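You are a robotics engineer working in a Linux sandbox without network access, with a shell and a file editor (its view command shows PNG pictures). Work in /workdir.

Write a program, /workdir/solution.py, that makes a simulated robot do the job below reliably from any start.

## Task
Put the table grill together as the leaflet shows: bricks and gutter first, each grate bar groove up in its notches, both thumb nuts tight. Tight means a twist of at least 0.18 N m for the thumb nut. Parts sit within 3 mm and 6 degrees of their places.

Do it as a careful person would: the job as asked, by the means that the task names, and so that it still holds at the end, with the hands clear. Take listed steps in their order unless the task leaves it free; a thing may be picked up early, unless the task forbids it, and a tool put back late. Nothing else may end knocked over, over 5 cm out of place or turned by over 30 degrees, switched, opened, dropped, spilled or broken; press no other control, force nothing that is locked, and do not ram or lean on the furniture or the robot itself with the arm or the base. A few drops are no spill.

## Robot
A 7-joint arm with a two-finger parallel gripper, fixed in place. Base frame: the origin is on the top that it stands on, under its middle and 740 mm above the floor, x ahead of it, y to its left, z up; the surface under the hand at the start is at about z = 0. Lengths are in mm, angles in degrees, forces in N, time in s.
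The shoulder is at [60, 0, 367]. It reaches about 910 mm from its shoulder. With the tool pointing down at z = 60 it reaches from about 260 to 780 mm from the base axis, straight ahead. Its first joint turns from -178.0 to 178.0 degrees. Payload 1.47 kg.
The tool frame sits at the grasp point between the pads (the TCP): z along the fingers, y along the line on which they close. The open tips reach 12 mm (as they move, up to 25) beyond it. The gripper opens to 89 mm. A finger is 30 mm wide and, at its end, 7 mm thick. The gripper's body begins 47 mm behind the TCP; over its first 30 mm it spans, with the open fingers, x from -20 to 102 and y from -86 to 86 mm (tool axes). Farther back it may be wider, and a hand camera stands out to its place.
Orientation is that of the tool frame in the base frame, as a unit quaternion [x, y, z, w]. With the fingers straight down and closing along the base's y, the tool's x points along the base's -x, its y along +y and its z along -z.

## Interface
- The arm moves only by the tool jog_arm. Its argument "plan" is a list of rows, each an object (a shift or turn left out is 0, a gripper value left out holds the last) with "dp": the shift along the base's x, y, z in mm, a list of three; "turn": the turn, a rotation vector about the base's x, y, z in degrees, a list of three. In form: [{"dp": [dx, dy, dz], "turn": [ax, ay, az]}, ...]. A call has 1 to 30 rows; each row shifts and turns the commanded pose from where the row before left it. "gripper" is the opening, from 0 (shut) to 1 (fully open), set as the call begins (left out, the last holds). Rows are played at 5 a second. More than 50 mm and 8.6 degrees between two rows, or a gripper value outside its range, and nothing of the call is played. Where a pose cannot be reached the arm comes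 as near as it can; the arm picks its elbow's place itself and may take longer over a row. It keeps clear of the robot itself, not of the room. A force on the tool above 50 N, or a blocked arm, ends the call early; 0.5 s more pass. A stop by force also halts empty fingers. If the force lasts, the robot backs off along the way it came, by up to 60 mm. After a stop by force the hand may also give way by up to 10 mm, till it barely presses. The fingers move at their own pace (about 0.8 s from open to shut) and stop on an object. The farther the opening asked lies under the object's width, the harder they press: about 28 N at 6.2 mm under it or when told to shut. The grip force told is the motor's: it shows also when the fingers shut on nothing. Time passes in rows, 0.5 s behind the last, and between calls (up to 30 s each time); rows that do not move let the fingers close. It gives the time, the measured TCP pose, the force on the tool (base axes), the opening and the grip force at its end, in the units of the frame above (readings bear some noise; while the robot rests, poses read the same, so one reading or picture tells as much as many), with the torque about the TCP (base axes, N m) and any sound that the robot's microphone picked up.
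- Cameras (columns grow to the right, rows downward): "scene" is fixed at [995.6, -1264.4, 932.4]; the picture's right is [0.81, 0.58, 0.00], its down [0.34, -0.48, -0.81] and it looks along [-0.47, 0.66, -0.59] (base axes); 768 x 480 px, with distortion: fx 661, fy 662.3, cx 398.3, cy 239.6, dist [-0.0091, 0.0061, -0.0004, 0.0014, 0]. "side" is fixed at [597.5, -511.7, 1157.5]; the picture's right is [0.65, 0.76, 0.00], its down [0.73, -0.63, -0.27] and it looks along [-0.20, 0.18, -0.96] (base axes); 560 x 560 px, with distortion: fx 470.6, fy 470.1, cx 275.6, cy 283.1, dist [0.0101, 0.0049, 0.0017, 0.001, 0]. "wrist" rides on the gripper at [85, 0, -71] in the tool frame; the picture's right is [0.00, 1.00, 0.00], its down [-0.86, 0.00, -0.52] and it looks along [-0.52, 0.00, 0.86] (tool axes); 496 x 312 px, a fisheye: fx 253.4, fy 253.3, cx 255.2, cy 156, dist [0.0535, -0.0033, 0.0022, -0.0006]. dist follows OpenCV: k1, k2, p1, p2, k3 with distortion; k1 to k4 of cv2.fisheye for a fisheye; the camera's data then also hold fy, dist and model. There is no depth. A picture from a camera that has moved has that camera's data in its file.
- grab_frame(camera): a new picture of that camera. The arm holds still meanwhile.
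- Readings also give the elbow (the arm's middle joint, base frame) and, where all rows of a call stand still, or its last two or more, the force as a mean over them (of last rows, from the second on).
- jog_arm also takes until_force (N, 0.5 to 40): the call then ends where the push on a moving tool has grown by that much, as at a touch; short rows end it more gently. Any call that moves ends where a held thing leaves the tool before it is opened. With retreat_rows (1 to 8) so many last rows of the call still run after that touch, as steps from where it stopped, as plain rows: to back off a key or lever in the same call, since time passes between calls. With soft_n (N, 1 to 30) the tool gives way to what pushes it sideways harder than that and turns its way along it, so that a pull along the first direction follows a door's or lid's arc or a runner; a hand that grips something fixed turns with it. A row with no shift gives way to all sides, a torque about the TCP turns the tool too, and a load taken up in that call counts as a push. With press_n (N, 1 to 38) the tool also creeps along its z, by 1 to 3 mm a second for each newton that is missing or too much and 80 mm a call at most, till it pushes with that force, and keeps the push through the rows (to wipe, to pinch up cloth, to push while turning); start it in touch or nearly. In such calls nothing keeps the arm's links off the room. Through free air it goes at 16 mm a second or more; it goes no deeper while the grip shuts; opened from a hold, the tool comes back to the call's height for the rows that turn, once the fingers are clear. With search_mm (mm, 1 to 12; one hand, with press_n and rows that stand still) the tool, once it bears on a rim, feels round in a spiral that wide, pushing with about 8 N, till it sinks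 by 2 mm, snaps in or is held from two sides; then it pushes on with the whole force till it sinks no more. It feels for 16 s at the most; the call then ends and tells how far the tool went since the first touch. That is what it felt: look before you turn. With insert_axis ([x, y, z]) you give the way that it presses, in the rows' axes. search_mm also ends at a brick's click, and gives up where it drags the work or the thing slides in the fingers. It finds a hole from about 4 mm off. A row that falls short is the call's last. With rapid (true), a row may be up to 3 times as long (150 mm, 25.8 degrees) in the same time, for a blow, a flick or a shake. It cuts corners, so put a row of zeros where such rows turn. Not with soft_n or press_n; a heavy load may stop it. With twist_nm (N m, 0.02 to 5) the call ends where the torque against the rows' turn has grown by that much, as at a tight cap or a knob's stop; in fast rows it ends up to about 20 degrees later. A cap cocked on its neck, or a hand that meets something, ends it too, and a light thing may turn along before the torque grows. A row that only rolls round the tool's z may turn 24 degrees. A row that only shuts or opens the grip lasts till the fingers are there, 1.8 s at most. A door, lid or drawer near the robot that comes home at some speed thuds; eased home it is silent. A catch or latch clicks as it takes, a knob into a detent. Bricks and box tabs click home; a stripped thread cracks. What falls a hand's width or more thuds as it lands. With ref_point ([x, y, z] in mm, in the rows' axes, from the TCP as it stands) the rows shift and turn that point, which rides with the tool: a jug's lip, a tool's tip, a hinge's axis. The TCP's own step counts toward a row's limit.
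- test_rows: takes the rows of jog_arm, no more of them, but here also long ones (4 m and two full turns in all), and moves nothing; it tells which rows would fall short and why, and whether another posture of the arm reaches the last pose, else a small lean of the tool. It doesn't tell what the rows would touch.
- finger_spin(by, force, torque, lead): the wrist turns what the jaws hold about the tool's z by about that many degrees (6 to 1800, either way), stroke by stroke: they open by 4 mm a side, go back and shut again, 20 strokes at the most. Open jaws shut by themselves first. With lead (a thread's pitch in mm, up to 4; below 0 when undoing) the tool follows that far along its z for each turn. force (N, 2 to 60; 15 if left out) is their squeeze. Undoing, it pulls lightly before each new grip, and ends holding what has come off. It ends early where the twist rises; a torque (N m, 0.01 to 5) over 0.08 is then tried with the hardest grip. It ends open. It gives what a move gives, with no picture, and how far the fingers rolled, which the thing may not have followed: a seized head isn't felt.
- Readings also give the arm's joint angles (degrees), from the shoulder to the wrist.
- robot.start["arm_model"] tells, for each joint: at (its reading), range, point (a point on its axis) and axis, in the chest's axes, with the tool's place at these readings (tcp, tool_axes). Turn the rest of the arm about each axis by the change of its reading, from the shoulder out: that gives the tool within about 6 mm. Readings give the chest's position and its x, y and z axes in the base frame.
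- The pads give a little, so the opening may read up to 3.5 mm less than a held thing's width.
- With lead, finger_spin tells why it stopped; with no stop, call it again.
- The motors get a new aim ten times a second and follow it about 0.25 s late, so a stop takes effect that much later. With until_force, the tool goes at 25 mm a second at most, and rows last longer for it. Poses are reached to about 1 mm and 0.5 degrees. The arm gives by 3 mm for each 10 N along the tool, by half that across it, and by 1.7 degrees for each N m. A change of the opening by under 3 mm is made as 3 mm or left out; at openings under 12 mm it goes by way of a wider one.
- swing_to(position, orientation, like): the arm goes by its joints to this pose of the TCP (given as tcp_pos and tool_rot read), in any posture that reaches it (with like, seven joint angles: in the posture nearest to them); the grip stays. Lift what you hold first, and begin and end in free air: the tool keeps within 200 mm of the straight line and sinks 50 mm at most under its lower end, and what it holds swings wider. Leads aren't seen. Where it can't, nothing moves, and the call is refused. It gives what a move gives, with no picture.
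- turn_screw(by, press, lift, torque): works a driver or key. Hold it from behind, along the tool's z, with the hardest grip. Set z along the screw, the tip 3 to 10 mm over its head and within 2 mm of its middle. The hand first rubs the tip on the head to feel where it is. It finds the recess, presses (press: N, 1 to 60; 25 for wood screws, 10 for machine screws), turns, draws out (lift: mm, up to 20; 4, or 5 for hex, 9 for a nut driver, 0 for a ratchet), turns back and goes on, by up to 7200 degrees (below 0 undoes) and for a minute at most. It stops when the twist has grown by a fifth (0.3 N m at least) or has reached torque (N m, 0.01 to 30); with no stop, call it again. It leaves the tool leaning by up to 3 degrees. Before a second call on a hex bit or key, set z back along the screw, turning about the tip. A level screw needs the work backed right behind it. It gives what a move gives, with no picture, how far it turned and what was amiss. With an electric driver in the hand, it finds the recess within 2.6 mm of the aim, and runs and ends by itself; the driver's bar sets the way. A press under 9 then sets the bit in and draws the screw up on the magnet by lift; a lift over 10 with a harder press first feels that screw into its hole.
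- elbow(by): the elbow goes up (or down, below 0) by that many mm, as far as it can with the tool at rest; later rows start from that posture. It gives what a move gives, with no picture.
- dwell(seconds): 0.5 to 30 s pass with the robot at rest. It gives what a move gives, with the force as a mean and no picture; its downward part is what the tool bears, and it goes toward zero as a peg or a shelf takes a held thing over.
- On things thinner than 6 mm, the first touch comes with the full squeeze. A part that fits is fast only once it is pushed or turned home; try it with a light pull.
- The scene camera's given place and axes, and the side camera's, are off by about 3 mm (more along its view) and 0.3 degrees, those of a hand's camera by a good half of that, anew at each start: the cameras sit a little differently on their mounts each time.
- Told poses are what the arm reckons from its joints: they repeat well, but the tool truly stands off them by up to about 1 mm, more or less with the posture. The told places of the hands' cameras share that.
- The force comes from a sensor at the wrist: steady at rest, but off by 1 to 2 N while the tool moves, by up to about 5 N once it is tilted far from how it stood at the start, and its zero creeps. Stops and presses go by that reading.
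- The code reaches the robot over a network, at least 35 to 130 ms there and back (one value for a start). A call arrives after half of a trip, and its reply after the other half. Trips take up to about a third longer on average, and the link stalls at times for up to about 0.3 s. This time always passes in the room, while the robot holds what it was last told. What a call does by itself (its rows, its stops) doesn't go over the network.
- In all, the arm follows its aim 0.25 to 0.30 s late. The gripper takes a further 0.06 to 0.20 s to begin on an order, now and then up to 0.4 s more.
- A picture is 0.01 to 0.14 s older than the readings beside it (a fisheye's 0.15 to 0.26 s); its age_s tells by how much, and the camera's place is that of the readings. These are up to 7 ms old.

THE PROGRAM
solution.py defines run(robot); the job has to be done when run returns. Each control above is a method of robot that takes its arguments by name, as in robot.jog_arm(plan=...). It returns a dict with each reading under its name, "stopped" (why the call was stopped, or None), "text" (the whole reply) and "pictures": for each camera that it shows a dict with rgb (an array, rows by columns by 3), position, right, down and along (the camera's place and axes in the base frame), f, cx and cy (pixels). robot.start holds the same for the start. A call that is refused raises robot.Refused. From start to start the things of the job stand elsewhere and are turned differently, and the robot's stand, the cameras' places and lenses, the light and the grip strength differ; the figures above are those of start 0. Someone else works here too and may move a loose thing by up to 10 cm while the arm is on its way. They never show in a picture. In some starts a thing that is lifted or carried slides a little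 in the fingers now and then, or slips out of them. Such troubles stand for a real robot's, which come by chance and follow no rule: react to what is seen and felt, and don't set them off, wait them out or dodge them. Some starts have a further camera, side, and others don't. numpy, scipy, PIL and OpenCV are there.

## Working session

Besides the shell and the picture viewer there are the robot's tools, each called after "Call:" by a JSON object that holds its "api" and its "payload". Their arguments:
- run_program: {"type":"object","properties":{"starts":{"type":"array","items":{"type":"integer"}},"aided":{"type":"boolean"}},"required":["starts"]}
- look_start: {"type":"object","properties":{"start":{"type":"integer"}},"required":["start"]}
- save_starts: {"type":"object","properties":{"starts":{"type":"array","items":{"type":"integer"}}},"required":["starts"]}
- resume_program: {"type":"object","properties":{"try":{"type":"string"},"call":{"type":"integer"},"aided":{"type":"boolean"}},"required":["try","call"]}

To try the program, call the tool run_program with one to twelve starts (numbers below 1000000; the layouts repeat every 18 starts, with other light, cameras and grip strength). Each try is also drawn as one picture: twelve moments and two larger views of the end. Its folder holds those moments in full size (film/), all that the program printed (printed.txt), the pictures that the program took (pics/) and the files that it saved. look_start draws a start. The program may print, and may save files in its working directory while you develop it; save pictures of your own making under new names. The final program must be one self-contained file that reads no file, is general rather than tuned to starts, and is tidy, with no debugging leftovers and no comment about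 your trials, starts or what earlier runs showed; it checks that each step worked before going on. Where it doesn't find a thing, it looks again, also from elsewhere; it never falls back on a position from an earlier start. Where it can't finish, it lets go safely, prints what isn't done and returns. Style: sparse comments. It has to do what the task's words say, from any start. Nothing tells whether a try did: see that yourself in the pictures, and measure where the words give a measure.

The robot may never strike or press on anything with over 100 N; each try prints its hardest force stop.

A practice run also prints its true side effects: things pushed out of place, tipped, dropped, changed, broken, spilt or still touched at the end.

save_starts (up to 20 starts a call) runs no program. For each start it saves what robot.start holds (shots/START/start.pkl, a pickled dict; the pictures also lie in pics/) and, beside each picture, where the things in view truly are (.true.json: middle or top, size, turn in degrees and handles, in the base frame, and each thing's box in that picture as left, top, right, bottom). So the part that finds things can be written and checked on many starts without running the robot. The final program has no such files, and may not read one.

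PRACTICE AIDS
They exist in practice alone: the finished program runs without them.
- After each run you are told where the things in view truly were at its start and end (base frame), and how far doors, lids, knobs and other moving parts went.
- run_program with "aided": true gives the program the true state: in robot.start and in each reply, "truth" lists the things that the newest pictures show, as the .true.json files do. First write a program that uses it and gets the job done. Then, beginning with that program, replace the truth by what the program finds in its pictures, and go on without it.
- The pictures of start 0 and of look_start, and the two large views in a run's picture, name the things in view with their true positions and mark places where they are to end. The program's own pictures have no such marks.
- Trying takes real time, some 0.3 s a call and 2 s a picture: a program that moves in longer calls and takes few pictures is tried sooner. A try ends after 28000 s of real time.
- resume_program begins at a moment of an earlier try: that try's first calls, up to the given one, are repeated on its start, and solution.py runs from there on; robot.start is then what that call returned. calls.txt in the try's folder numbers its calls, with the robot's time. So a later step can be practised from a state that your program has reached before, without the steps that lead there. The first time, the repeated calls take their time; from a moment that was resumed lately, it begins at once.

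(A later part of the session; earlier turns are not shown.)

```bash
cd /workdir && wc -l src/*.py && cat mk.sh mkf.sh && cat src/a_geometry.py src/b_models.py
```

```text
  175 src/a_geometry.py
  243 src/b_models.py
  102 src/c_arm.py
  221 src/d_vision.py
  142 src/d_wfallen.py
  613 src/e_job.py
   14 src/f_run.py
  180 src/t_debug.py
   16 src/t_survey.py
    8 src/x1.py
 1714 total
#!/bin/bash
# mk.sh upto [resume state]
cd /workdir; cat src/[a-g]_*.py src/t_debug.py > solution.py; echo "UPTO=$1; RESUME='$2'; $3" >> solution.py; python -c "import ast;ast.parse(open('solution.py').read())"
#!/bin/bash
cd /workdir; cat src/[a-g]_*.py > solution.py; python -c "import ast;ast.parse(open('solution.py').read())"; wc solution.py
"""Assembles the table grill, guided by the wrist camera and the wrist's force sensor."""
import contextlib
import copy
import functools
import itertools
from dataclasses import dataclass
from typing import Callable

import cv2
import numpy as np
from scipy.spatial.transform import Rotation

inv = np.linalg.inv
norm = np.linalg.norm


class Trouble(Exception):
    """A step cannot be done."""


class Lost(Trouble):
    """The held part has left the fingers."""


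class Barred(Trouble):
    """The arm has no way to a pose."""


# Poses are 4 x 4 matrices, in mm and degrees.

def rigid(position, rotation):
    pose = np.tile(np.eye(4), np.shape(rotation)[:-2] + (1, 1))
    pose[..., :3, :3], pose[..., :3, 3] = rotation, position
    return pose


def frame(x=0.0, y=0.0, z=0.0, yaw=0.0, pitch=0.0, roll=0.0):
    return rigid((x, y, z), Rotation.from_euler("ZYX", (yaw, pitch, roll), degrees=True).as_matrix())


def downward(x, y, z, yaw, pitch=0.0, roll=0.0):
    """Tool pose with its camera side toward yaw; pitch swings the fingers to that side."""
    return frame(x, y, z, yaw, roll=180) @ frame(pitch=pitch, roll=roll)


def from_vector(vector):
    return rigid(vector[..., :3], Rotation.from_rotvec(vector[..., 3:], degrees=True).as_matrix())


def to_vector(pose):
    return np.r_[pose[:3, 3], Rotation.from_matrix(pose[:3, :3]).as_rotvec(degrees=True)]


def difference(start, end):
    """Shift and turn from one pose to another, along the base's axes."""
    return to_vector(rigid(end[:3, 3] - start[:3, 3], end[:3, :3] @ start[:3, :3].T))


def apply(pose, points):
    return np.asarray(points, float) @ pose[:3, :3].T + pose[:3, 3]


def raised(pose, height):
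    return frame(z=height) @ pose


def shift(length, bearing):
    return frame(*apply(frame(yaw=bearing), (length, 0, 0)))


def heading(pose):
    return np.degrees(np.arctan2(pose[1, 0], pose[0, 0]))


def tilt(pose):
    return np.degrees(np.arccos(np.clip(pose[2, 2], -1, 1)))


def wrap(angle):
    return (angle + 180) % 360 - 180


def cuboids(*rows, mirror=""):
    """Cuboids from rows (x0, x1, y0, y1, z0, z1), with their mirror images in the named axes."""
    boxes = np.array(rows, float).reshape(-1, 3, 2)
    for axis in map("xyz".index, mirror):
        images = boxes.copy()
        images[:, axis] = -boxes[:, axis, ::-1]
        boxes = np.unique(np.vstack([boxes, images]), axis=0)
    return boxes


def distance(points, boxes):
    """Signed distance of each point from a union of cuboids."""
    out = np.abs(points[:, None] - boxes.mean(2)) - np.diff(boxes)[..., 0] / 2
    return (norm(np.maximum(out, 0), axis=2) + np.minimum(out.max(2), 0)).min(1)


def blocked(points, eye, boxes):
    """Which points are hidden from the eye by the cuboids."""
    rays = eye - points
    rays[np.abs(rays) < 1e-6] = 1e-6
    cuts = (boxes + (0.06, -0.06) - points[:, None, :, None]) / rays[:, None, :, None]
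    enter, leave = cuts.min(3).max(2), cuts.max(3).min(2)
    return ((leave > enter) & (leave > 0) & (enter < 1)).any(1)


def line(start, end, step=2.5):
    """Rows of (point, direction) along a straight edge."""
    start, span = np.array(start, float), np.subtract(end, start)
    count = max(2, round(norm(span) / step))
    points = start + span * (np.arange(count)[:, None] + 0.5) / count
    return np.c_[points, np.tile(span / norm(span), (count, 1))]


def circle(x, z, radius, count):
    angles = np.linspace(0, 2 * np.pi, count, endpoint=False)
    cos, sin, zero = np.cos(angles), np.sin(angles), np.zeros(count)
    return np.c_[x + radius * cos, radius * sin, z + zero, -sin, cos, zero]


def outline(boxes, step=2.5):
    """Rows of (point, direction) along the convex edges of a union of cuboids."""
    rows = []
    for box, axis, (i, j) in itertools.product(boxes, range(3), itertools.product((0, 1), repeat=2)):
        if box[axis, 1] - box[axis, 0] < 5:
            continue
        b, c = (axis + 1) % 3, (axis + 2) % 3
        ends = np.zeros((2, 3))
        ends[:, axis], ends[:, b], ends[:, c] = box[axis], box[b, i], box[c, j]
        edge = line(*ends, step)
        around = [p * np.eye(3)[b] + q * np.eye(3)[c] for p in (-0.1, 0.1) for q in (-0.1, 0.1)]
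        filled = sum(distance(edge[:, :3] + shift, boxes) < 0 for shift in around)
        rows.append(edge[filled == 1])
    return np.vstack(rows)


class Shape:
    """A solid of cuboids and the edges that pictures show of it; `core` is what hides those."""

    def __init__(self, solid, edges=None, core=None):
        self.solid = solid
        self.core = solid if core is None else core
        self.edges = edges
        self.footprint = (self.core if self.core.any() else solid) * [[1], [1], [0]] + [[0, 0], [0, 0], [-99, 99]]
        self.skin = np.vstack([outline(solid, 5)[:, :3], solid.mean(2)])
        self.bounds = np.stack([solid[:, :, 0].min(0), solid[:, :, 1].max(0)], 1)[None]
        self.corners = np.array(list(itertools.product(*self.bounds[0])))

    def showing(self, edges):
        other = copy.copy(self)
        other.edges = edges
        return other

    def bottom(self, pose):
        return apply(pose, self.skin)[:, 2].min()

    def cover(self):
        """Points that lie within the shape as seen from above, and points just around it."""
        x, y = np.meshgrid(*(np.arange(low - 10, high + 10.1, 2) for low, high in self.bounds[0, :2]))
        points = np.c_[x.ravel(), y.ravel(), np.zeros(x.size)]
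        depth = distance(points, self.footprint)
        return points[depth < -0.9], points[(depth > 3.9) & (depth < 10)]


def gap(shape, pose, other, other_pose, limit=15.0):
    """Distance between two shapes, up to the limit."""
    least = limit
    for a, b, between in ((shape, other, inv(other_pose) @ pose), (other, shape, inv(pose) @ other_pose)):
        points = apply(between, a.skin)
        points = points[distance(points, b.bounds) < limit]
        if len(points):
            least = min(least, distance(points, b.solid).min())
    return least


FULL_OPENING = 88.8
STRAIGHTEST_ELBOW = 35
CAMERA_PLACE = (85, 0, -71)
WRIST = (0, 0, -270)


def tips(opening):
    """How far the finger tips stand beyond the TCP."""
    return np.sqrt(55 ** 2 - (opening / 2 - 9) ** 2) - 29.9


@functools.cache
def hand(opening):
    y, z = opening / 2, tips(opening)
    fingers = cuboids((-15.5, 15.5, y, y + 7, z - 38, z), (-8.5, 8.5, y, y + 13.5, z - 38, z - 8),
                      (-15, 15, y + 1, y + 18, z - 53, z - 38), (-14.5, 14.5, y / 2, y + 33, z - 68, z - 50),
                      (-7, 7, y + 26, y + 53, z - 90, z - 62), (-24, 33, -53, 53, -110, -47), mirror="y")
    rest = cuboids((-58, -30, -18, 18, -122, -80), (66, 114, -16, 16, -102, -64), (-40, 66, -45, 45, -180, -100))
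    return Shape(np.vstack([fingers, rest]), core=fingers + (-1.5, 1.5))


def firebox():
    """x runs from ear to ear and y toward the back wall; the origin is on the table."""
    body = cuboids((126.3, 130, -85, 85, 26, 78), (126.3, 130, -85, -69, 78, 100), (126.3, 130, -61, 21, 78, 100),
                   (126.3, 130, 29, 85, 78, 100), (-126.3, 126.3, 81, 85, 26, 100), (-126.3, 126.3, -85, -81, 26, 74),
                   (-126.3, 126.3, -81, 81, 26, 29.5), (130, 178, -50, 50, 73, 76),
                   (-120.5, 120.5, 28.2, 30.7, 29.5, 35), (-120.5, 120.5, -30.7, -28.2, 29.5, 35),
                   (38.3, 40.9, -28.2, 28.2, 29.5, 35), (118, 120.5, -28.2, 28.2, 29.5, 35),
                   (100, 124, -132.8, -85, 43, 46), (121.2, 124, -130, -101.8, 46, 58),
                   (100, 124, -132.8, -130, 46, 58), (100, 124, -101.8, -99, 46, 58),
                   (96.5, 111.2, 90, 92.5, 62, 96), (111.2, 114.4, 85, 92.5, 62, 99.5), mirror="x")
    pegs = cuboids((161, 167, -3, 3, 76, 116), (161.5, 166.5, 32.5, 37.5, 76, 89), mirror="xy")
    return Shape(np.vstack([body, pegs]), outline(body, 4))


def rail():
    teeth = [(x - 6, x + 6, -3, 3, 20, 29) for x in (0, 30, 60, 90)]
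    solid = cuboids((-125, 125, -3, 3, 0, 14), (-135, 135, -3, 3, 14, 20), (114, 135, -3, 3, 20, 29), *teeth,
                    mirror="x")
    return Shape(solid, outline(solid))


def block(length, width, height):
    solid = cuboids((-length / 2, length / 2, -width / 2, width / 2, 0, height))
    return Shape(solid, outline(solid))


def handle():
    shape = block(110, 24, 24)
    shape.edges = np.vstack([shape.edges] + [circle(x, 24, 3.65, 10) for x in (-35, 0, 35)])
    return shape


def nut():
    solid = cuboids((-13, 13, -5, 5, 0, 16), (-5, 5, -13, 13, 0, 16), (-10.5, 10.5, -10.5, 10.5, 0, 16))
    return Shape(solid, np.vstack([circle(0, 16, 13, 32), circle(0, 16, 3.5, 12)]), core=cuboids((0, 0, 0, 0, 0, 0)))


def gutter():
    solid = cuboids((-120, 120, -13, 13, 0, 1.5), (-120, 120, 10.5, 13, 0, 22), (117.5, 120, -13, 13, 0, 22),
                    mirror="xy")
    hull = block(240, 26, 22)
    return Shape(solid, hull.edges, core=hull.solid)


def shield():
    solid = cuboids((-110, 110, -1.5, 1.5, 0, 80), (-110, 110, -4, 4, 80, 88))
    caps = np.vstack([circle(x, 85, 3.3, 20) for x in (-106.3, 106.3)])
    rim = [line((-106, y, 85), (106, y, 85)) for y in (-3.3, 3.3)] + [caps[np.abs(caps[:, 0]) > 107.5]]
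    return Shape(solid, np.vstack(rim), core=cuboids((-109, 109, -1.5, 1.5, 0, 80), (-107, 107, -3, 3, 80, 85)))


def bar():
    solid = cuboids((-95, 95, -8, 8, 0, 16), (-41, 41, -3, 3, -5, 0))
    core = cuboids((-95, 95, -8, 8, 0, 8), (-95, 95, 7, 8, 8, 16), mirror="y")
    edges = outline(solid[:1])
    grooves = [line((x, 0, 9), (x, y, 16), 1.5) for x in (-95, 95) for y in (-6.2, 6.2)]
    return Shape(solid, np.vstack([edges[(edges[:, 4] == 0) | (edges[:, 2] == 0)], *grooves]), core)


def ramp(value, low, high):
    return np.clip((value - low) / (high - low), 0, 1)


def creamy(red, green, blue):
    return ramp((green - blue) / (green + blue), 0.02, 0.06)


def golden(red, green, blue):
    return ramp((green - blue) / (green + blue), 0.1, 0.2)


def reddish(red, green, blue):
    return ramp((red - green) / (red + green), 0.02, 0.07) * ramp((red - blue) / (red + blue), 0, 0.04)


def dark(red, green, blue):
    return 1 - blue / 255


def silvery(red, green, blue):
    return ramp(np.abs((red - blue) / (red + blue) + 0.02), 0.11, 0.05) * ramp(red, 40, 200)


class Grip:
    """Where the shut finger tips meet on a part. `pose` is the tool's to the part, `held` the part's to the tool.

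    A grip with a `lie` is given in that frame, and is meant for a part that has fallen.
    """

    def __init__(self, width, spare, tip, yaw=0, pitch=0, roll=0, cost=0, lie=None):
        base, aside = np.eye(4) if lie is None else lie, 1.5 * np.sign(tip[1]) * (yaw == 0)
        self.pose = base @ frame(y=aside) @ downward(*tip, yaw, pitch, roll) @ frame(z=-tips(width))
        self.held = frame(z=tips(width)) @ inv(base @ downward(*tip, yaw, pitch))
        self.width, self.opening, self.release = width, min(round(width + spare, 1), 88), width + min(spare, 7)
        self.cost, self.lie = cost, lie


def tugs(width, places, sides=(0,)):
    return [Grip(width, 10, (x, y, 4 + 15.5 * np.sin(np.radians(pitch))), pitch=pitch, cost=pitch / 10 + abs(x) / 40)
            for x in places for y in sides for pitch in (0, 30, 60)]


def teeth_grips():
    """Grips by which a leaning or flat rail can be taken up and held upright."""
    grips = [Grip(72, 10, (0, 0, 21.4), yaw, lie=np.eye(4)) for yaw in (90, -90)]
    for yaw, pitch in itertools.product((90, -90), (25, 32, 40)):
        angle = np.radians(pitch)
        y, z = 15.5 * np.cos(angle) - 2, 20.7 + 5 * np.tan(angle) - 15.5 * np.sin(angle)
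        grips.append(Grip(72, 8, (0, y * np.sign(yaw), z), yaw, -pitch, lie=np.eye(4)))
    return grips


@dataclass(eq=False)
class Kind:
    """A sort of part. Its frame is at the middle of its underside, with x along its length."""

    name: str
    shape: Shape
    levels: tuple  # heights of the edges to search for
    colour: Callable
    merit: float  # what the search's score and the share of matching edges have to reach together
    rest: float  # height at which it waits
    seats: list  # poses in the firebox's frame
    entry: float  # it can catch from this far above its seat
    slack: float  # and is past all catches at this height
    grips: list
    tugs: list = ()  # grips for drawing it out from under something
    turns: tuple = (0, 180)
    play: tuple = ()  # how far it may sit off in the fingers, along and about the tool's axes
    hollows: range = ()  # places along its length where its top is hollow
    marks: np.ndarray = None  # edges that tell which side is up
    blanks: np.ndarray = None  # lines beside those that show no edge
    rescues: list = ()  # grips by which it goes from a fall straight to its seat
    reversible: bool = False

    @property
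    def size(self):
        return self.shape.bounds[0, :, 1] * (2, 2, 1)

    def middle(self, pose):
        return apply(pose, (0, 0, self.size[2] / 2))

    def rolled(self, pose, angle):
        return pose @ frame(z=self.size[2] / 2, roll=angle) @ frame(z=-self.size[2] / 2)

    def twins(self, pose):
        """The poses, turned about its upright axis, in which it looks the same as in this one."""
        return [pose @ frame(yaw=yaw) for yaw in self.turns]

    def lies(self):
        """For each way to lay it down, the frame at the middle of what is then its underside, and its size there."""
        turns, (low, high) = Rotation.create_group("O").as_matrix().round(), self.shape.bounds[0].T
        return [(rigid((low + high) / 2, turn) @ frame(z=-size[2] / 2), size)
                for turn, size in zip(turns, (high - low) @ np.abs(turns))]

    def fetching_grips(self):
        grips = []
        for lie, (length, width, height) in self.lies:
            leans = ((0, 0), (20, 0), (40, 0), (0, -20), (0, 20))
            for share, (pitch, roll), (depth, spare) in itertools.product((0, -0.15, 0.15, -0.3, 0.3), leans,
                                                                          ((14, 16), (14, 10), (9, 10))):
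                z = max(height - depth, 1.2) + 15.5 * np.sin(np.radians(pitch))
                cost = abs(share) * length / 10 + (pitch + 3 * abs(roll)) / 20 + (30 - depth - spare) / 4
                if width < 78:
                    grips.append(Grip(width, spare + abs(roll) * depth / 30, (share * length, 0, z), 0, pitch, roll,
                                      cost + (width > length), lie))
        return grips

    def tipping_grips(self):
        """Grips that hold it both lying and stood on its end."""
        return [Grip(width, spare, (min(12, length / 2 - 13), 0, max(13, height - 6)), 0, 50, 0, (22 - spare) / 5, lie)
                for lie, (length, width, height) in self.lies if width < 78 and length > 1.5 * height
                for spare in (22, 12)]


@dataclass(eq=False)
class Part:
    kind: Kind
    pose: np.ndarray
    seat: np.ndarray = None
    held: np.ndarray = None
    insertions: int = 0


FIREBOX = firebox()
FIREBOX_TOP = FIREBOX.showing(FIREBOX.edges[FIREBOX.edges[:, 2] > 40])
ROBOT_FOOT = Shape(cuboids((-140, 139, -128, 140, 71, 103)))
RAIL_RACK = Shape(cuboids((-88, 88, -25, 25, -6, 14)))
BAR_RACK = Shape(cuboids((50, 70, -30, 30, -12, 0), mirror="x"))

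BRICK = Kind("firebrick", block(74, 54, 22), (22,), creamy, 1.9, 0,
             [frame(x, 0, 29.5) for x in (0, -79.4, 79.4)], 5.5, 2.8,
             [Grip(54, spare, (0, 0, height), cost=(12 - spare + height - 10) / 4)
              for spare in (12, 7) for height in (10, 14.5)], tugs(54, (0, -20, -35, 20, 35)),
             play=(1, 0.3, 2, 0.1, 0.2, 0.3), reversible=True)
GUTTER = Kind("fat gutter", gutter(), (22,), silvery, 1.8, 0, [frame(0, -116, 46)], 12, 6,
              [Grip(2.5, 10, (0, side * 11.75, 9), roll=roll, cost=abs(roll) / 3)
               for side in (-1, 1) for roll in (0, -5, 5)], tugs(2.5, (-45, -90, 45, 90), (-11.75, 11.75)),
              hollows=range(-104, 105, 8),
              marks=np.vstack([line((-117, y, z), (117, y, z)) for y in (-10.3, 10.3) for z in (1.7, 22)]))
RAIL = Kind("notched rail", rail(), (29, 20), golden, 1.35, 6, [frame(0, y, 64) for y in (-65, 25)], 22, 6,
            [Grip(72, 8, (0, 0, 21.4), yaw=90)], play=(0, 0.3, 2, 0.5, 0.1, 0.5), rescues=teeth_grips())
BAR = Kind("grate bar", bar(), (16,), silvery, 1.6, 12, [frame(x, -20, 84, 90) for x in range(-105, 106, 30)], 9, 2.5,
           [Grip(16, 10, (0, 0, z), pitch=pitch, cost=pitch / 5) for z, pitch in ((8.5, 0), (10, 15), (12.5, 30))],
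           hollows=range(-87, 88, 6),
           marks=np.vstack([line((-38, y, -5), (38, y, -5)) for y in (-3, 3)]),
           blanks=np.vstack([line((x, y, -5), (1.8 * x, y, -5)) for x in (-46, 46) for y in (-3, 3)]))
SHIELD = Kind("wind shield", shield(), (85,), silvery, 1.85, 6, [frame(0, 87.5, 65)], 35, 6,
              [Grip(8, 14, (x, 0, 70), cost=abs(x) / 4) for x in (0, -30, 30)],
              rescues=[Grip(8, 20, (x, 0, 70), cost=abs(x) / 4, lie=np.eye(4)) for x in (0, -30, 30)])
HANDLE = Kind("handle", handle(), (24,), reddish, 1.9, 0, [frame(x, 0, 76, 90) for x in (-163.5, 163.5)], 40, 6,
              [Grip(24, spare, (0, 0, 9), cost=(14 - spare) / 4) for spare in (14, 7)], tugs(24, (0, -25, -45, 25, 45)),
              play=(1, 0.3, 1, 0.1, 0.2, 0.3), hollows=range(-35, 36, 35), reversible=True)
NUT = Kind("thumb nut", nut(), (16,), creamy, 2.1, 0, [frame(x, 0, 100) for x in (-163.5, 163.5)], 16, 9,
           [Grip(25.5, spare, (0, 0, 4), cost=(13 - spare) / 4) for spare in (13, 8)], tugs(25.5, (-8, 0, 8)),
           tuple(range(0, 360, 30)), play=(0, 0.3, 0.5, 0.1, 0.2, 0.3), reversible=True)
LEAFLET_ORDER = (BRICK, GUTTER, RAIL, BAR, SHIELD, HANDLE, NUT)
```

```bash
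cd /workdir && cat src/c_arm.py src/d_vision.py
```

```text
class Arm:
    """The robot's motions. `pose` is where the tool is, `aim` where it was sent, `holding` the width of what it holds."""

    def __init__(self, robot):
        self.robot = robot
        self.model = {key: np.array(value) for key, value in robot.start["arm_model"].items()}
        self.chest = np.array(robot.start["chest position"])
        self.holding = None
        self.barred = []
        self.read(robot.start)
        self.aim = self.pose

    def read(self, reply):
        self.pose = rigid(reply["tcp_pos"], Rotation.from_quat(reply["tool_rot"]).as_matrix())
        self.width = reply["gripper_width"]
        self.force = np.array(reply["ft_force"])
        self.torque = np.array(reply["wrist_torque"])
        self.joints = np.array(reply["joint angles"])
        self.stopped = reply["stopped"] or ""
        if self.stopped:
            self.aim = self.pose
        if self.holding and ("left the tool" in self.stopped or self.width < self.holding / 2):
            self.holding = None
            raise Lost("a part slipped out of the fingers")

    def forward(self, joints):
        """Tool pose and Jacobian (per radian) at these joint angles."""
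        model, chain, axes, points = self.model, frame(*self.chest), [], []
        for axis, point, turn in zip(model["axis"], model["point"], np.radians(joints - model["at"])):
            axes.append(chain[:3, :3] @ axis)
            points.append(apply(chain, point))
            rotation = cv2.Rodrigues(axis * turn)[0]
            chain = chain @ rigid(point - rotation @ point, rotation)
        pose = chain @ rigid(model["tcp"], model["tool_axes"].T)
        return pose, np.c_[np.cross(axes, pose[:3, 3] - points), axes].T

    def posture(self, pose):
        """Joint angles, elbow up and well inside their ranges, that reach the pose; else None."""
        if any(norm(difference(pose, other)) < 20 for other in self.barred):
            return None
        x, y = pose[:2, 3]
        bearing = np.degrees(np.arctan2(y, x - self.model["point"][0, 0]))
        swivel = 48 * ramp(x, 350, 430) * ramp(y, -130, -50)  # keeps the forearm away from the fireplace
        joints = np.array([bearing - swivel, 15, swivel, 115, 0, 50, wrap(bearing - heading(pose))])
        low, high = (self.model["range"] + (2, -2)).T
        low[3] = STRAIGHTEST_ELBOW
        weight = np.array([1, 1, 1, 200, 200, 200])
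        for _ in range(30):
            reached, jacobian = self.forward(joints)
            error = difference(reached, pose)
            if np.abs(error).max() < 0.2:
                return joints
            error[3:] = np.radians(error[3:])
            system = np.vstack([jacobian * weight[:, None], np.diag([5, 5, 60, 5, 15, 5, 5])])
            step = np.degrees(np.linalg.lstsq(system, np.r_[error * weight, np.zeros(7)], rcond=None)[0])
            joints = np.clip(joints + step * min(1, 25 / np.abs(step).max()), low, high)
        return None

    def swing(self, pose):
        """Goes to the pose by the joints, through free air."""
        joints = self.posture(pose)
        if joints is None:
            raise Barred("a pose is out of reach")
        try:
            reply = self.robot.swing_to(position=pose[:3, 3].tolist(), like=joints.tolist(),
                                        orientation=Rotation.from_matrix(pose[:3, :3]).as_quat().tolist())
        except self.robot.Refused as refusal:
            self.barred.append(pose)
            raise Barred("the arm found no way to a pose") from refusal
        self.aim = pose
        self.read(reply)
        if self.stopped:
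            raise Trouble(f"the arm was stopped on its way: {self.stopped}")

    def move(self, pose, step=30.0, **options):
        """Goes straight to the pose. False if the move was stopped short."""
        start, change, self.aim = self.aim, difference(self.aim, pose), pose
        count = int(np.ceil(max(norm(change[:3]) / step, norm(change[3:]) / 6, 1)))
        rows = [{"dp": (change[:3] / count).tolist(), "turn": (change[3:] / count).tolist()}] * count
        for first in range(0, count, 30):
            self.read(self.robot.jog_arm(plan=rows[first:first + 30], **options))
            if "row's line" in self.stopped:
                done = np.clip(difference(start, self.pose)[:3] @ change[:3] / (change[:3] @ change[:3] + 1e-6), 0, 1)
                self.aim = rigid(start[:3, 3] + done * change[:3], from_vector(done * change)[:3, :3] @ start[:3, :3])
            if self.stopped:
                return False
        return True

    def move_to_height(self, height, step=30.0, **options):
        return self.move(raised(self.aim, height - self.aim[2, 3]), step, **options)

    def wait(self, rows=2, **options):
        self.read(self.robot.jog_arm(plan=[{"dp": [0, 0, 0]}] * rows, **options))

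    def grip(self, opening):
        self.holding = None
        self.wait(3, gripper=min(1.0, opening / FULL_OPENING))

    def picture(self):
        return self.robot.grab_frame(camera="wrist")["pictures"]["wrist"]


class View:
    """A wrist picture. `camera` is the camera's pose, with the mount's correction."""

    def __init__(self, picture, tool, opening, correction):
        self.tool, self.hand = tool, hand(round(opening))
        self.image = (255 * (picture["rgb"] / 255) ** 0.7).astype(np.float32)
        self.focus, self.middle = np.array([picture["f"], picture["fy"]]), np.array([picture["cx"], picture["cy"]])
        self.bend = np.r_[picture["dist"][::-1], 1]
        axes = Rotation.from_matrix(np.c_[picture["right"], picture["down"], picture["along"]]).as_matrix()
        self.told = rigid(apply(tool, CAMERA_PLACE), axes)
        self.camera = self.told @ correction

    def project(self, points):
        local = apply(inv(self.camera), points)
        radius = np.hypot(local[..., :1], local[..., 1:2]) + 1e-9
        angle = np.arctan2(radius, local[..., 2:])
        return local[..., :2] / radius * angle * np.polyval(self.bend, angle ** 2) * self.focus + self.middle

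    def sample(self, image, pixels, method=cv2.INTER_LINEAR):
        return cv2.remap(image, pixels.astype(np.float32), None, method)

    def shows(self, points, things):
        """Which points lie in the picture, with neither the hand nor these (shape, pose) before them."""
        pixels = self.project(points)
        seen = ((pixels > 4) & (pixels < np.array(self.image.shape[1::-1]) - 5)).all(1)
        for shape, pose in [(self.hand, self.tool), *things]:
            local, eye = apply(inv(pose), points), apply(inv(pose), self.camera[:3, 3])
            near = np.flatnonzero(seen & blocked(local, eye, shape.bounds + (-2, 2)))
            seen[near] = ~blocked(local[near], eye, shape.core)
        return seen

    def clear(self):
        """The part of the picture that the fingers leave free."""
        mask = np.ones(self.image.shape[:2], np.float32)
        for box in self.hand.core:
            corners = self.project(apply(self.tool, list(itertools.product(*box))))
            cv2.fillConvexPoly(mask, cv2.convexHull(corners.round().astype(np.int32)), 0)
        return mask

    def traces(self, shape, pose, things, reach):
        """The visible edge points of a shape and how the picture changes across them."""
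        points, along = apply(pose, shape.edges[:, :3]), shape.edges[:, 3:] @ pose[:3, :3].T
        pixels = self.project(points)
        tangent = self.project(points + along) - pixels
        length = norm(tangent, axis=1)
        seen = self.shows(points, [(shape, pose), *things]) & (length * norm(points - self.camera[:3, 3], axis=1) > 90)
        if seen.sum() < 6:
            return None
        points, pixels, tangent = points[seen], pixels[seen], tangent[seen] / length[seen, None]
        normal = tangent[:, ::-1] * (-1, 1)
        offsets = np.arange(-reach - 1, reach + 1.1, 0.25)
        across = pixels[:, None] + offsets[:, None] * normal[:, None]
        profile = sum(self.sample(self.image, across + k * tangent[:, None], cv2.INTER_CUBIC) for k in (-1.2, 0, 1.2))
        slope = (profile[:, 4:] - profile[:, :-4]) / 3
        gain = np.stack([((self.project(points + step) - pixels) * normal).sum(1) for step in np.eye(3) / 10], 1) * 10
        return Traces(points, gain, offsets[2:-2], slope)


@dataclass
class Traces:
    points: np.ndarray
    gain: np.ndarray
    offsets: np.ndarray
    slope: np.ndarray

    @classmethod
    def joined(cls, several):
        if several := [each for each in several if each]:
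            points, gain, slope = map(np.concatenate, zip(*((each.points, each.gain, each.slope) for each in several)))
            return cls(points, gain, several[0].offsets, slope)
        return None

    def jacobian(self, pose):
        """Pixels across each edge for each mm and degree along the axes of the pose."""
        gain, points = self.gain @ pose[:3, :3], apply(inv(pose), self.points)
        return np.c_[gain, np.radians(np.cross(points, gain))]

    def nearest(self, reach):
        """Offset and weight of the best edge near each point. Bright areas spread a little in pictures."""
        strength, rows = norm(self.slope, axis=2), np.arange(len(self.slope))
        inner, offsets = strength[:, 1:-1], self.offsets[1:-1]
        merit = inner * (inner >= strength[:, :-2]) * (inner > strength[:, 2:]) * np.exp(-0.5 * (offsets / reach) ** 2)
        best = merit.argmax(1) + 1
        before, peak, after = (strength[rows, best + k] for k in (-1, 0, 1))
        offset = self.offsets[best] + 0.125 * (before - after) / np.minimum(before - 2 * peak + after, -1e-6)
        offset += 0.3 * np.sign(self.slope[rows, best].sum(1))
        return offset, (merit.max(1) > 0) * (peak > 7) * np.minimum(peak / 25, 1) ** 2


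def refine(views, shape, pose, spread, things=(), axes=np.eye(4), credit=0):
    """Fits a shape's pose to the edges in the views.

    `spread` tells how far it may shift and turn along `axes`, which are given in the shape's own frame.
    Returns the pose and the share of its edges that the picture shows: of the long ones or the ends, whichever is less.
    """
    change, prior = np.zeros(6), np.diag(1 / (np.array(spread) + 1e-4) ** 2)
    for reach in (3, 2.5, 2, 1.5, 1.2, 1.2):
        moved = pose @ axes @ from_vector(change)
        traces = Traces.joined(view.traces(shape, moved @ inv(axes), things, reach) for view in views)
        if not traces:
            return pose, credit / (credit + 1)
        jacobian, (offset, weight) = traces.jacobian(moved), traces.nearest(reach)
        step = np.zeros(6)
        for _ in range(3):
            trust = weight / (1 + ((offset - jacobian @ step) / (0.4 * reach)) ** 2)
            step = np.linalg.solve(jacobian.T * trust @ jacobian + prior, jacobian.T @ (trust * offset) - prior @ change)
        change += step
    matched = (weight > 0.2) & (np.abs(offset - jacobian @ step) < 1)
    telling = np.abs(traces.jacobian(moved @ inv(axes))[:, :2])
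    share = min((matched @ telling + credit) / (telling.sum(0) + credit + 1))
    return pose @ axes @ from_vector(change) @ inv(axes), share


def slide(view, shape, pose, things, reach=60):
    """The pose, shifted along its length to where the view shows the shape's long top edges begin and end."""
    half, side, top = shape.edges[:, :3].max(0)
    ridges = np.vstack([line((-half - reach, y, top), (half + reach, y, top), 1) for y in (-side, side)])
    traces = view.traces(shape.showing(ridges), pose, things, 1)
    if not traces:
        return pose
    x, strength = apply(inv(pose), traces.points)[:, 0], np.minimum(norm(traces.slope, axis=2).max(1) / 22, 1)
    shifts = np.arange(-reach, reach + 1)
    covered = np.abs(x - shifts[:, None]) < half
    usual = np.median(strength[covered[reach]]) if covered[reach].any() else 1
    return pose @ frame(shifts[np.argmax(covered @ (strength - usual / 2) - np.abs(shifts) / 100)])


def fit(view, kind, pose, things):
    """The pose of a part that lies about here, and the share of its edges that the view shows."""
    shape, shiny = kind.shape, kind.colour is silvery
    if shiny:
        shape = shape.showing(shape.edges[shape.edges[:, 2] > 8])  # the sides mirror the table
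    pose, share = refine([view], shape, pose, (4, 4, 0, 0, 0, 0 if kind is NUT else 3), things)
    if shiny:
        pose, share = refine([view], shape, slide(view, shape, pose, things), (1.5, 1, 0, 0, 0, 1), things)
    return pose, share


def calibrate(views, shape, pose):
    """Fits the correction of the camera's mount along with the pose of a shape that lies on the table."""
    spread = np.r_[10, 10, 0.3, 0.05, 0.05, 5, 2.5, 2.5, 2.5, 0.2, 0.2, 0.2]
    change, prior = np.zeros(12), np.diag(1 / spread ** 2)
    for reach in (5, 4, 3, 3, 2.5, 2, 1.5, 1.2, 1.2, 1.2):
        moved, rows = pose @ from_vector(change[:6]), []
        for view in views:
            view.camera = view.told @ from_vector(change[6:])
            traces = view.traces(shape, moved, (), reach)
            if traces:
                rows.append(np.c_[traces.jacobian(moved), -traces.jacobian(view.camera), *traces.nearest(reach)])
        jacobian, offset, weight = np.split(np.vstack(rows), (12, 13), axis=1)
        weighted = jacobian * weight / (1 + (offset / (0.4 * reach)) ** 2)
        change += np.linalg.solve(weighted.T @ jacobian + prior, weighted.T @ offset[:, 0] - prior @ change)
    return from_vector(change[6:]), pose @ from_vector(change[:6])


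CELL = 2.0


def features(image, seen, colour):
    """Two layers of edge direction and one of the colour's match."""
    image = cv2.GaussianBlur(image, None, 1)
    dx, dy = (cv2.Sobel(image, -1, *order) / 8 for order in ((1, 0), (0, 1)))
    cos, sin, energy = (dy * dy - dx * dx).sum(2), -2 * (dx * dy).sum(2), (dx * dx + dy * dy).sum(2)
    layers = np.dstack([cos / (energy + 30), sin / (energy + 30), colour(*cv2.split(image + 1))])
    layers *= cv2.erode(seen, np.ones((7, 7)))[..., None]
    return cv2.GaussianBlur(layers.astype(np.float32), None, 1)


def plan_view(view, centre, height, cells, colour):
    """The picture's features as a map of a level plane."""
    steps = np.arange(-2 * cells[0], 2 * cells[0] + 1) * CELL / 2, np.arange(-2 * cells[1], 2 * cells[1] + 1) * CELL / 2
    x, y = np.meshgrid(*steps)
    pixels = view.project(np.dstack([x + centre[0], y + centre[1], np.full_like(x, height)]))
    return features(view.sample(view.image, pixels), view.sample(view.clear, pixels), colour)[::2, ::2]


def stencil(shape, height, yaw, cells, tinted):
    """What plan_view shows of a shape's edges at one height, and of its top."""
    def mark(points, layer, values):
        spots = (apply(frame(yaw=yaw), points)[:, :2] / CELL + cells).round().astype(int)
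        np.add.at(layers[..., layer], (spots[:, 1], spots[:, 0]), values)

    layers = np.zeros((2 * cells[1] + 1, 2 * cells[0] + 1, 3), np.float32)
    edges = shape.edges[(np.abs(shape.edges[:, 2] - height) < 3) & (shape.edges[:, 5] == 0)]
    twice = 2 * (np.arctan2(edges[:, 4], edges[:, 3]) + np.radians(yaw))
    lengthwise = np.abs(edges[:, 3]) > 0.7
    weights = np.where(lengthwise, lengthwise.sum(), (~lengthwise).sum()) ** -0.6
    mark(edges[:, :3], 0, np.cos(twice) * weights / weights.sum())
    mark(edges[:, :3], 1, np.sin(twice) * weights / weights.sum())
    if tinted:
        inside, around = shape.cover
        mark(inside, 2, 1 / len(inside))
        mark(around, 2, -1 / len(around))
    return layers


def search(view, shape, heights, colour, least, guess, reach, swing):
    """Scores and level poses within reach (mm) and swing (degrees) of a guess where the view shows the shape, best first."""
    radius = norm(np.abs(shape.bounds[0, :2]).max(1))
    turns = int(swing * np.radians(radius) / (1.5 * CELL) + 0.5)
    yaws = heading(guess) + (np.linspace(-swing, swing, 2 * turns + 1) if turns else np.zeros(1))
    corners = np.vstack([apply(frame(yaw=yaw), shape.corners) for yaw in yaws])
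    cells = (corners.max(0)[:2] / CELL).astype(int) + 8
    margin = (np.broadcast_to(reach, 2) / CELL).astype(int)
    scores = 0
    for index, height in enumerate(heights):
        plan = plan_view(view, guess[:2, 3], guess[2, 3] + height, cells + margin, colour)
        scores += np.array([cv2.matchTemplate(plan, stencil(shape, height, yaw, cells, index == 0), cv2.TM_CCORR)
                            for yaw in yaws]) / len(heights)
    best, found = scores.max(0), []
    x, y = np.meshgrid(*(np.arange(-count, count + 1) * CELL for count in margin))
    spots = np.dstack([x, y, 0 * x]) + guess[:3, 3]
    while len(found) < 12 and best.max() > least:
        row, column = np.unravel_index(best.argmax(), best.shape)
        pose = frame(*spots[row, column], yaws[scores[:, row, column].argmax()])
        found.append((best.max(), pose))
        best[(np.abs(apply(inv(pose), spots)[..., :2]) < np.diff(shape.bounds[0, :2]).T - 1).all(2)] = -1
    return found
```

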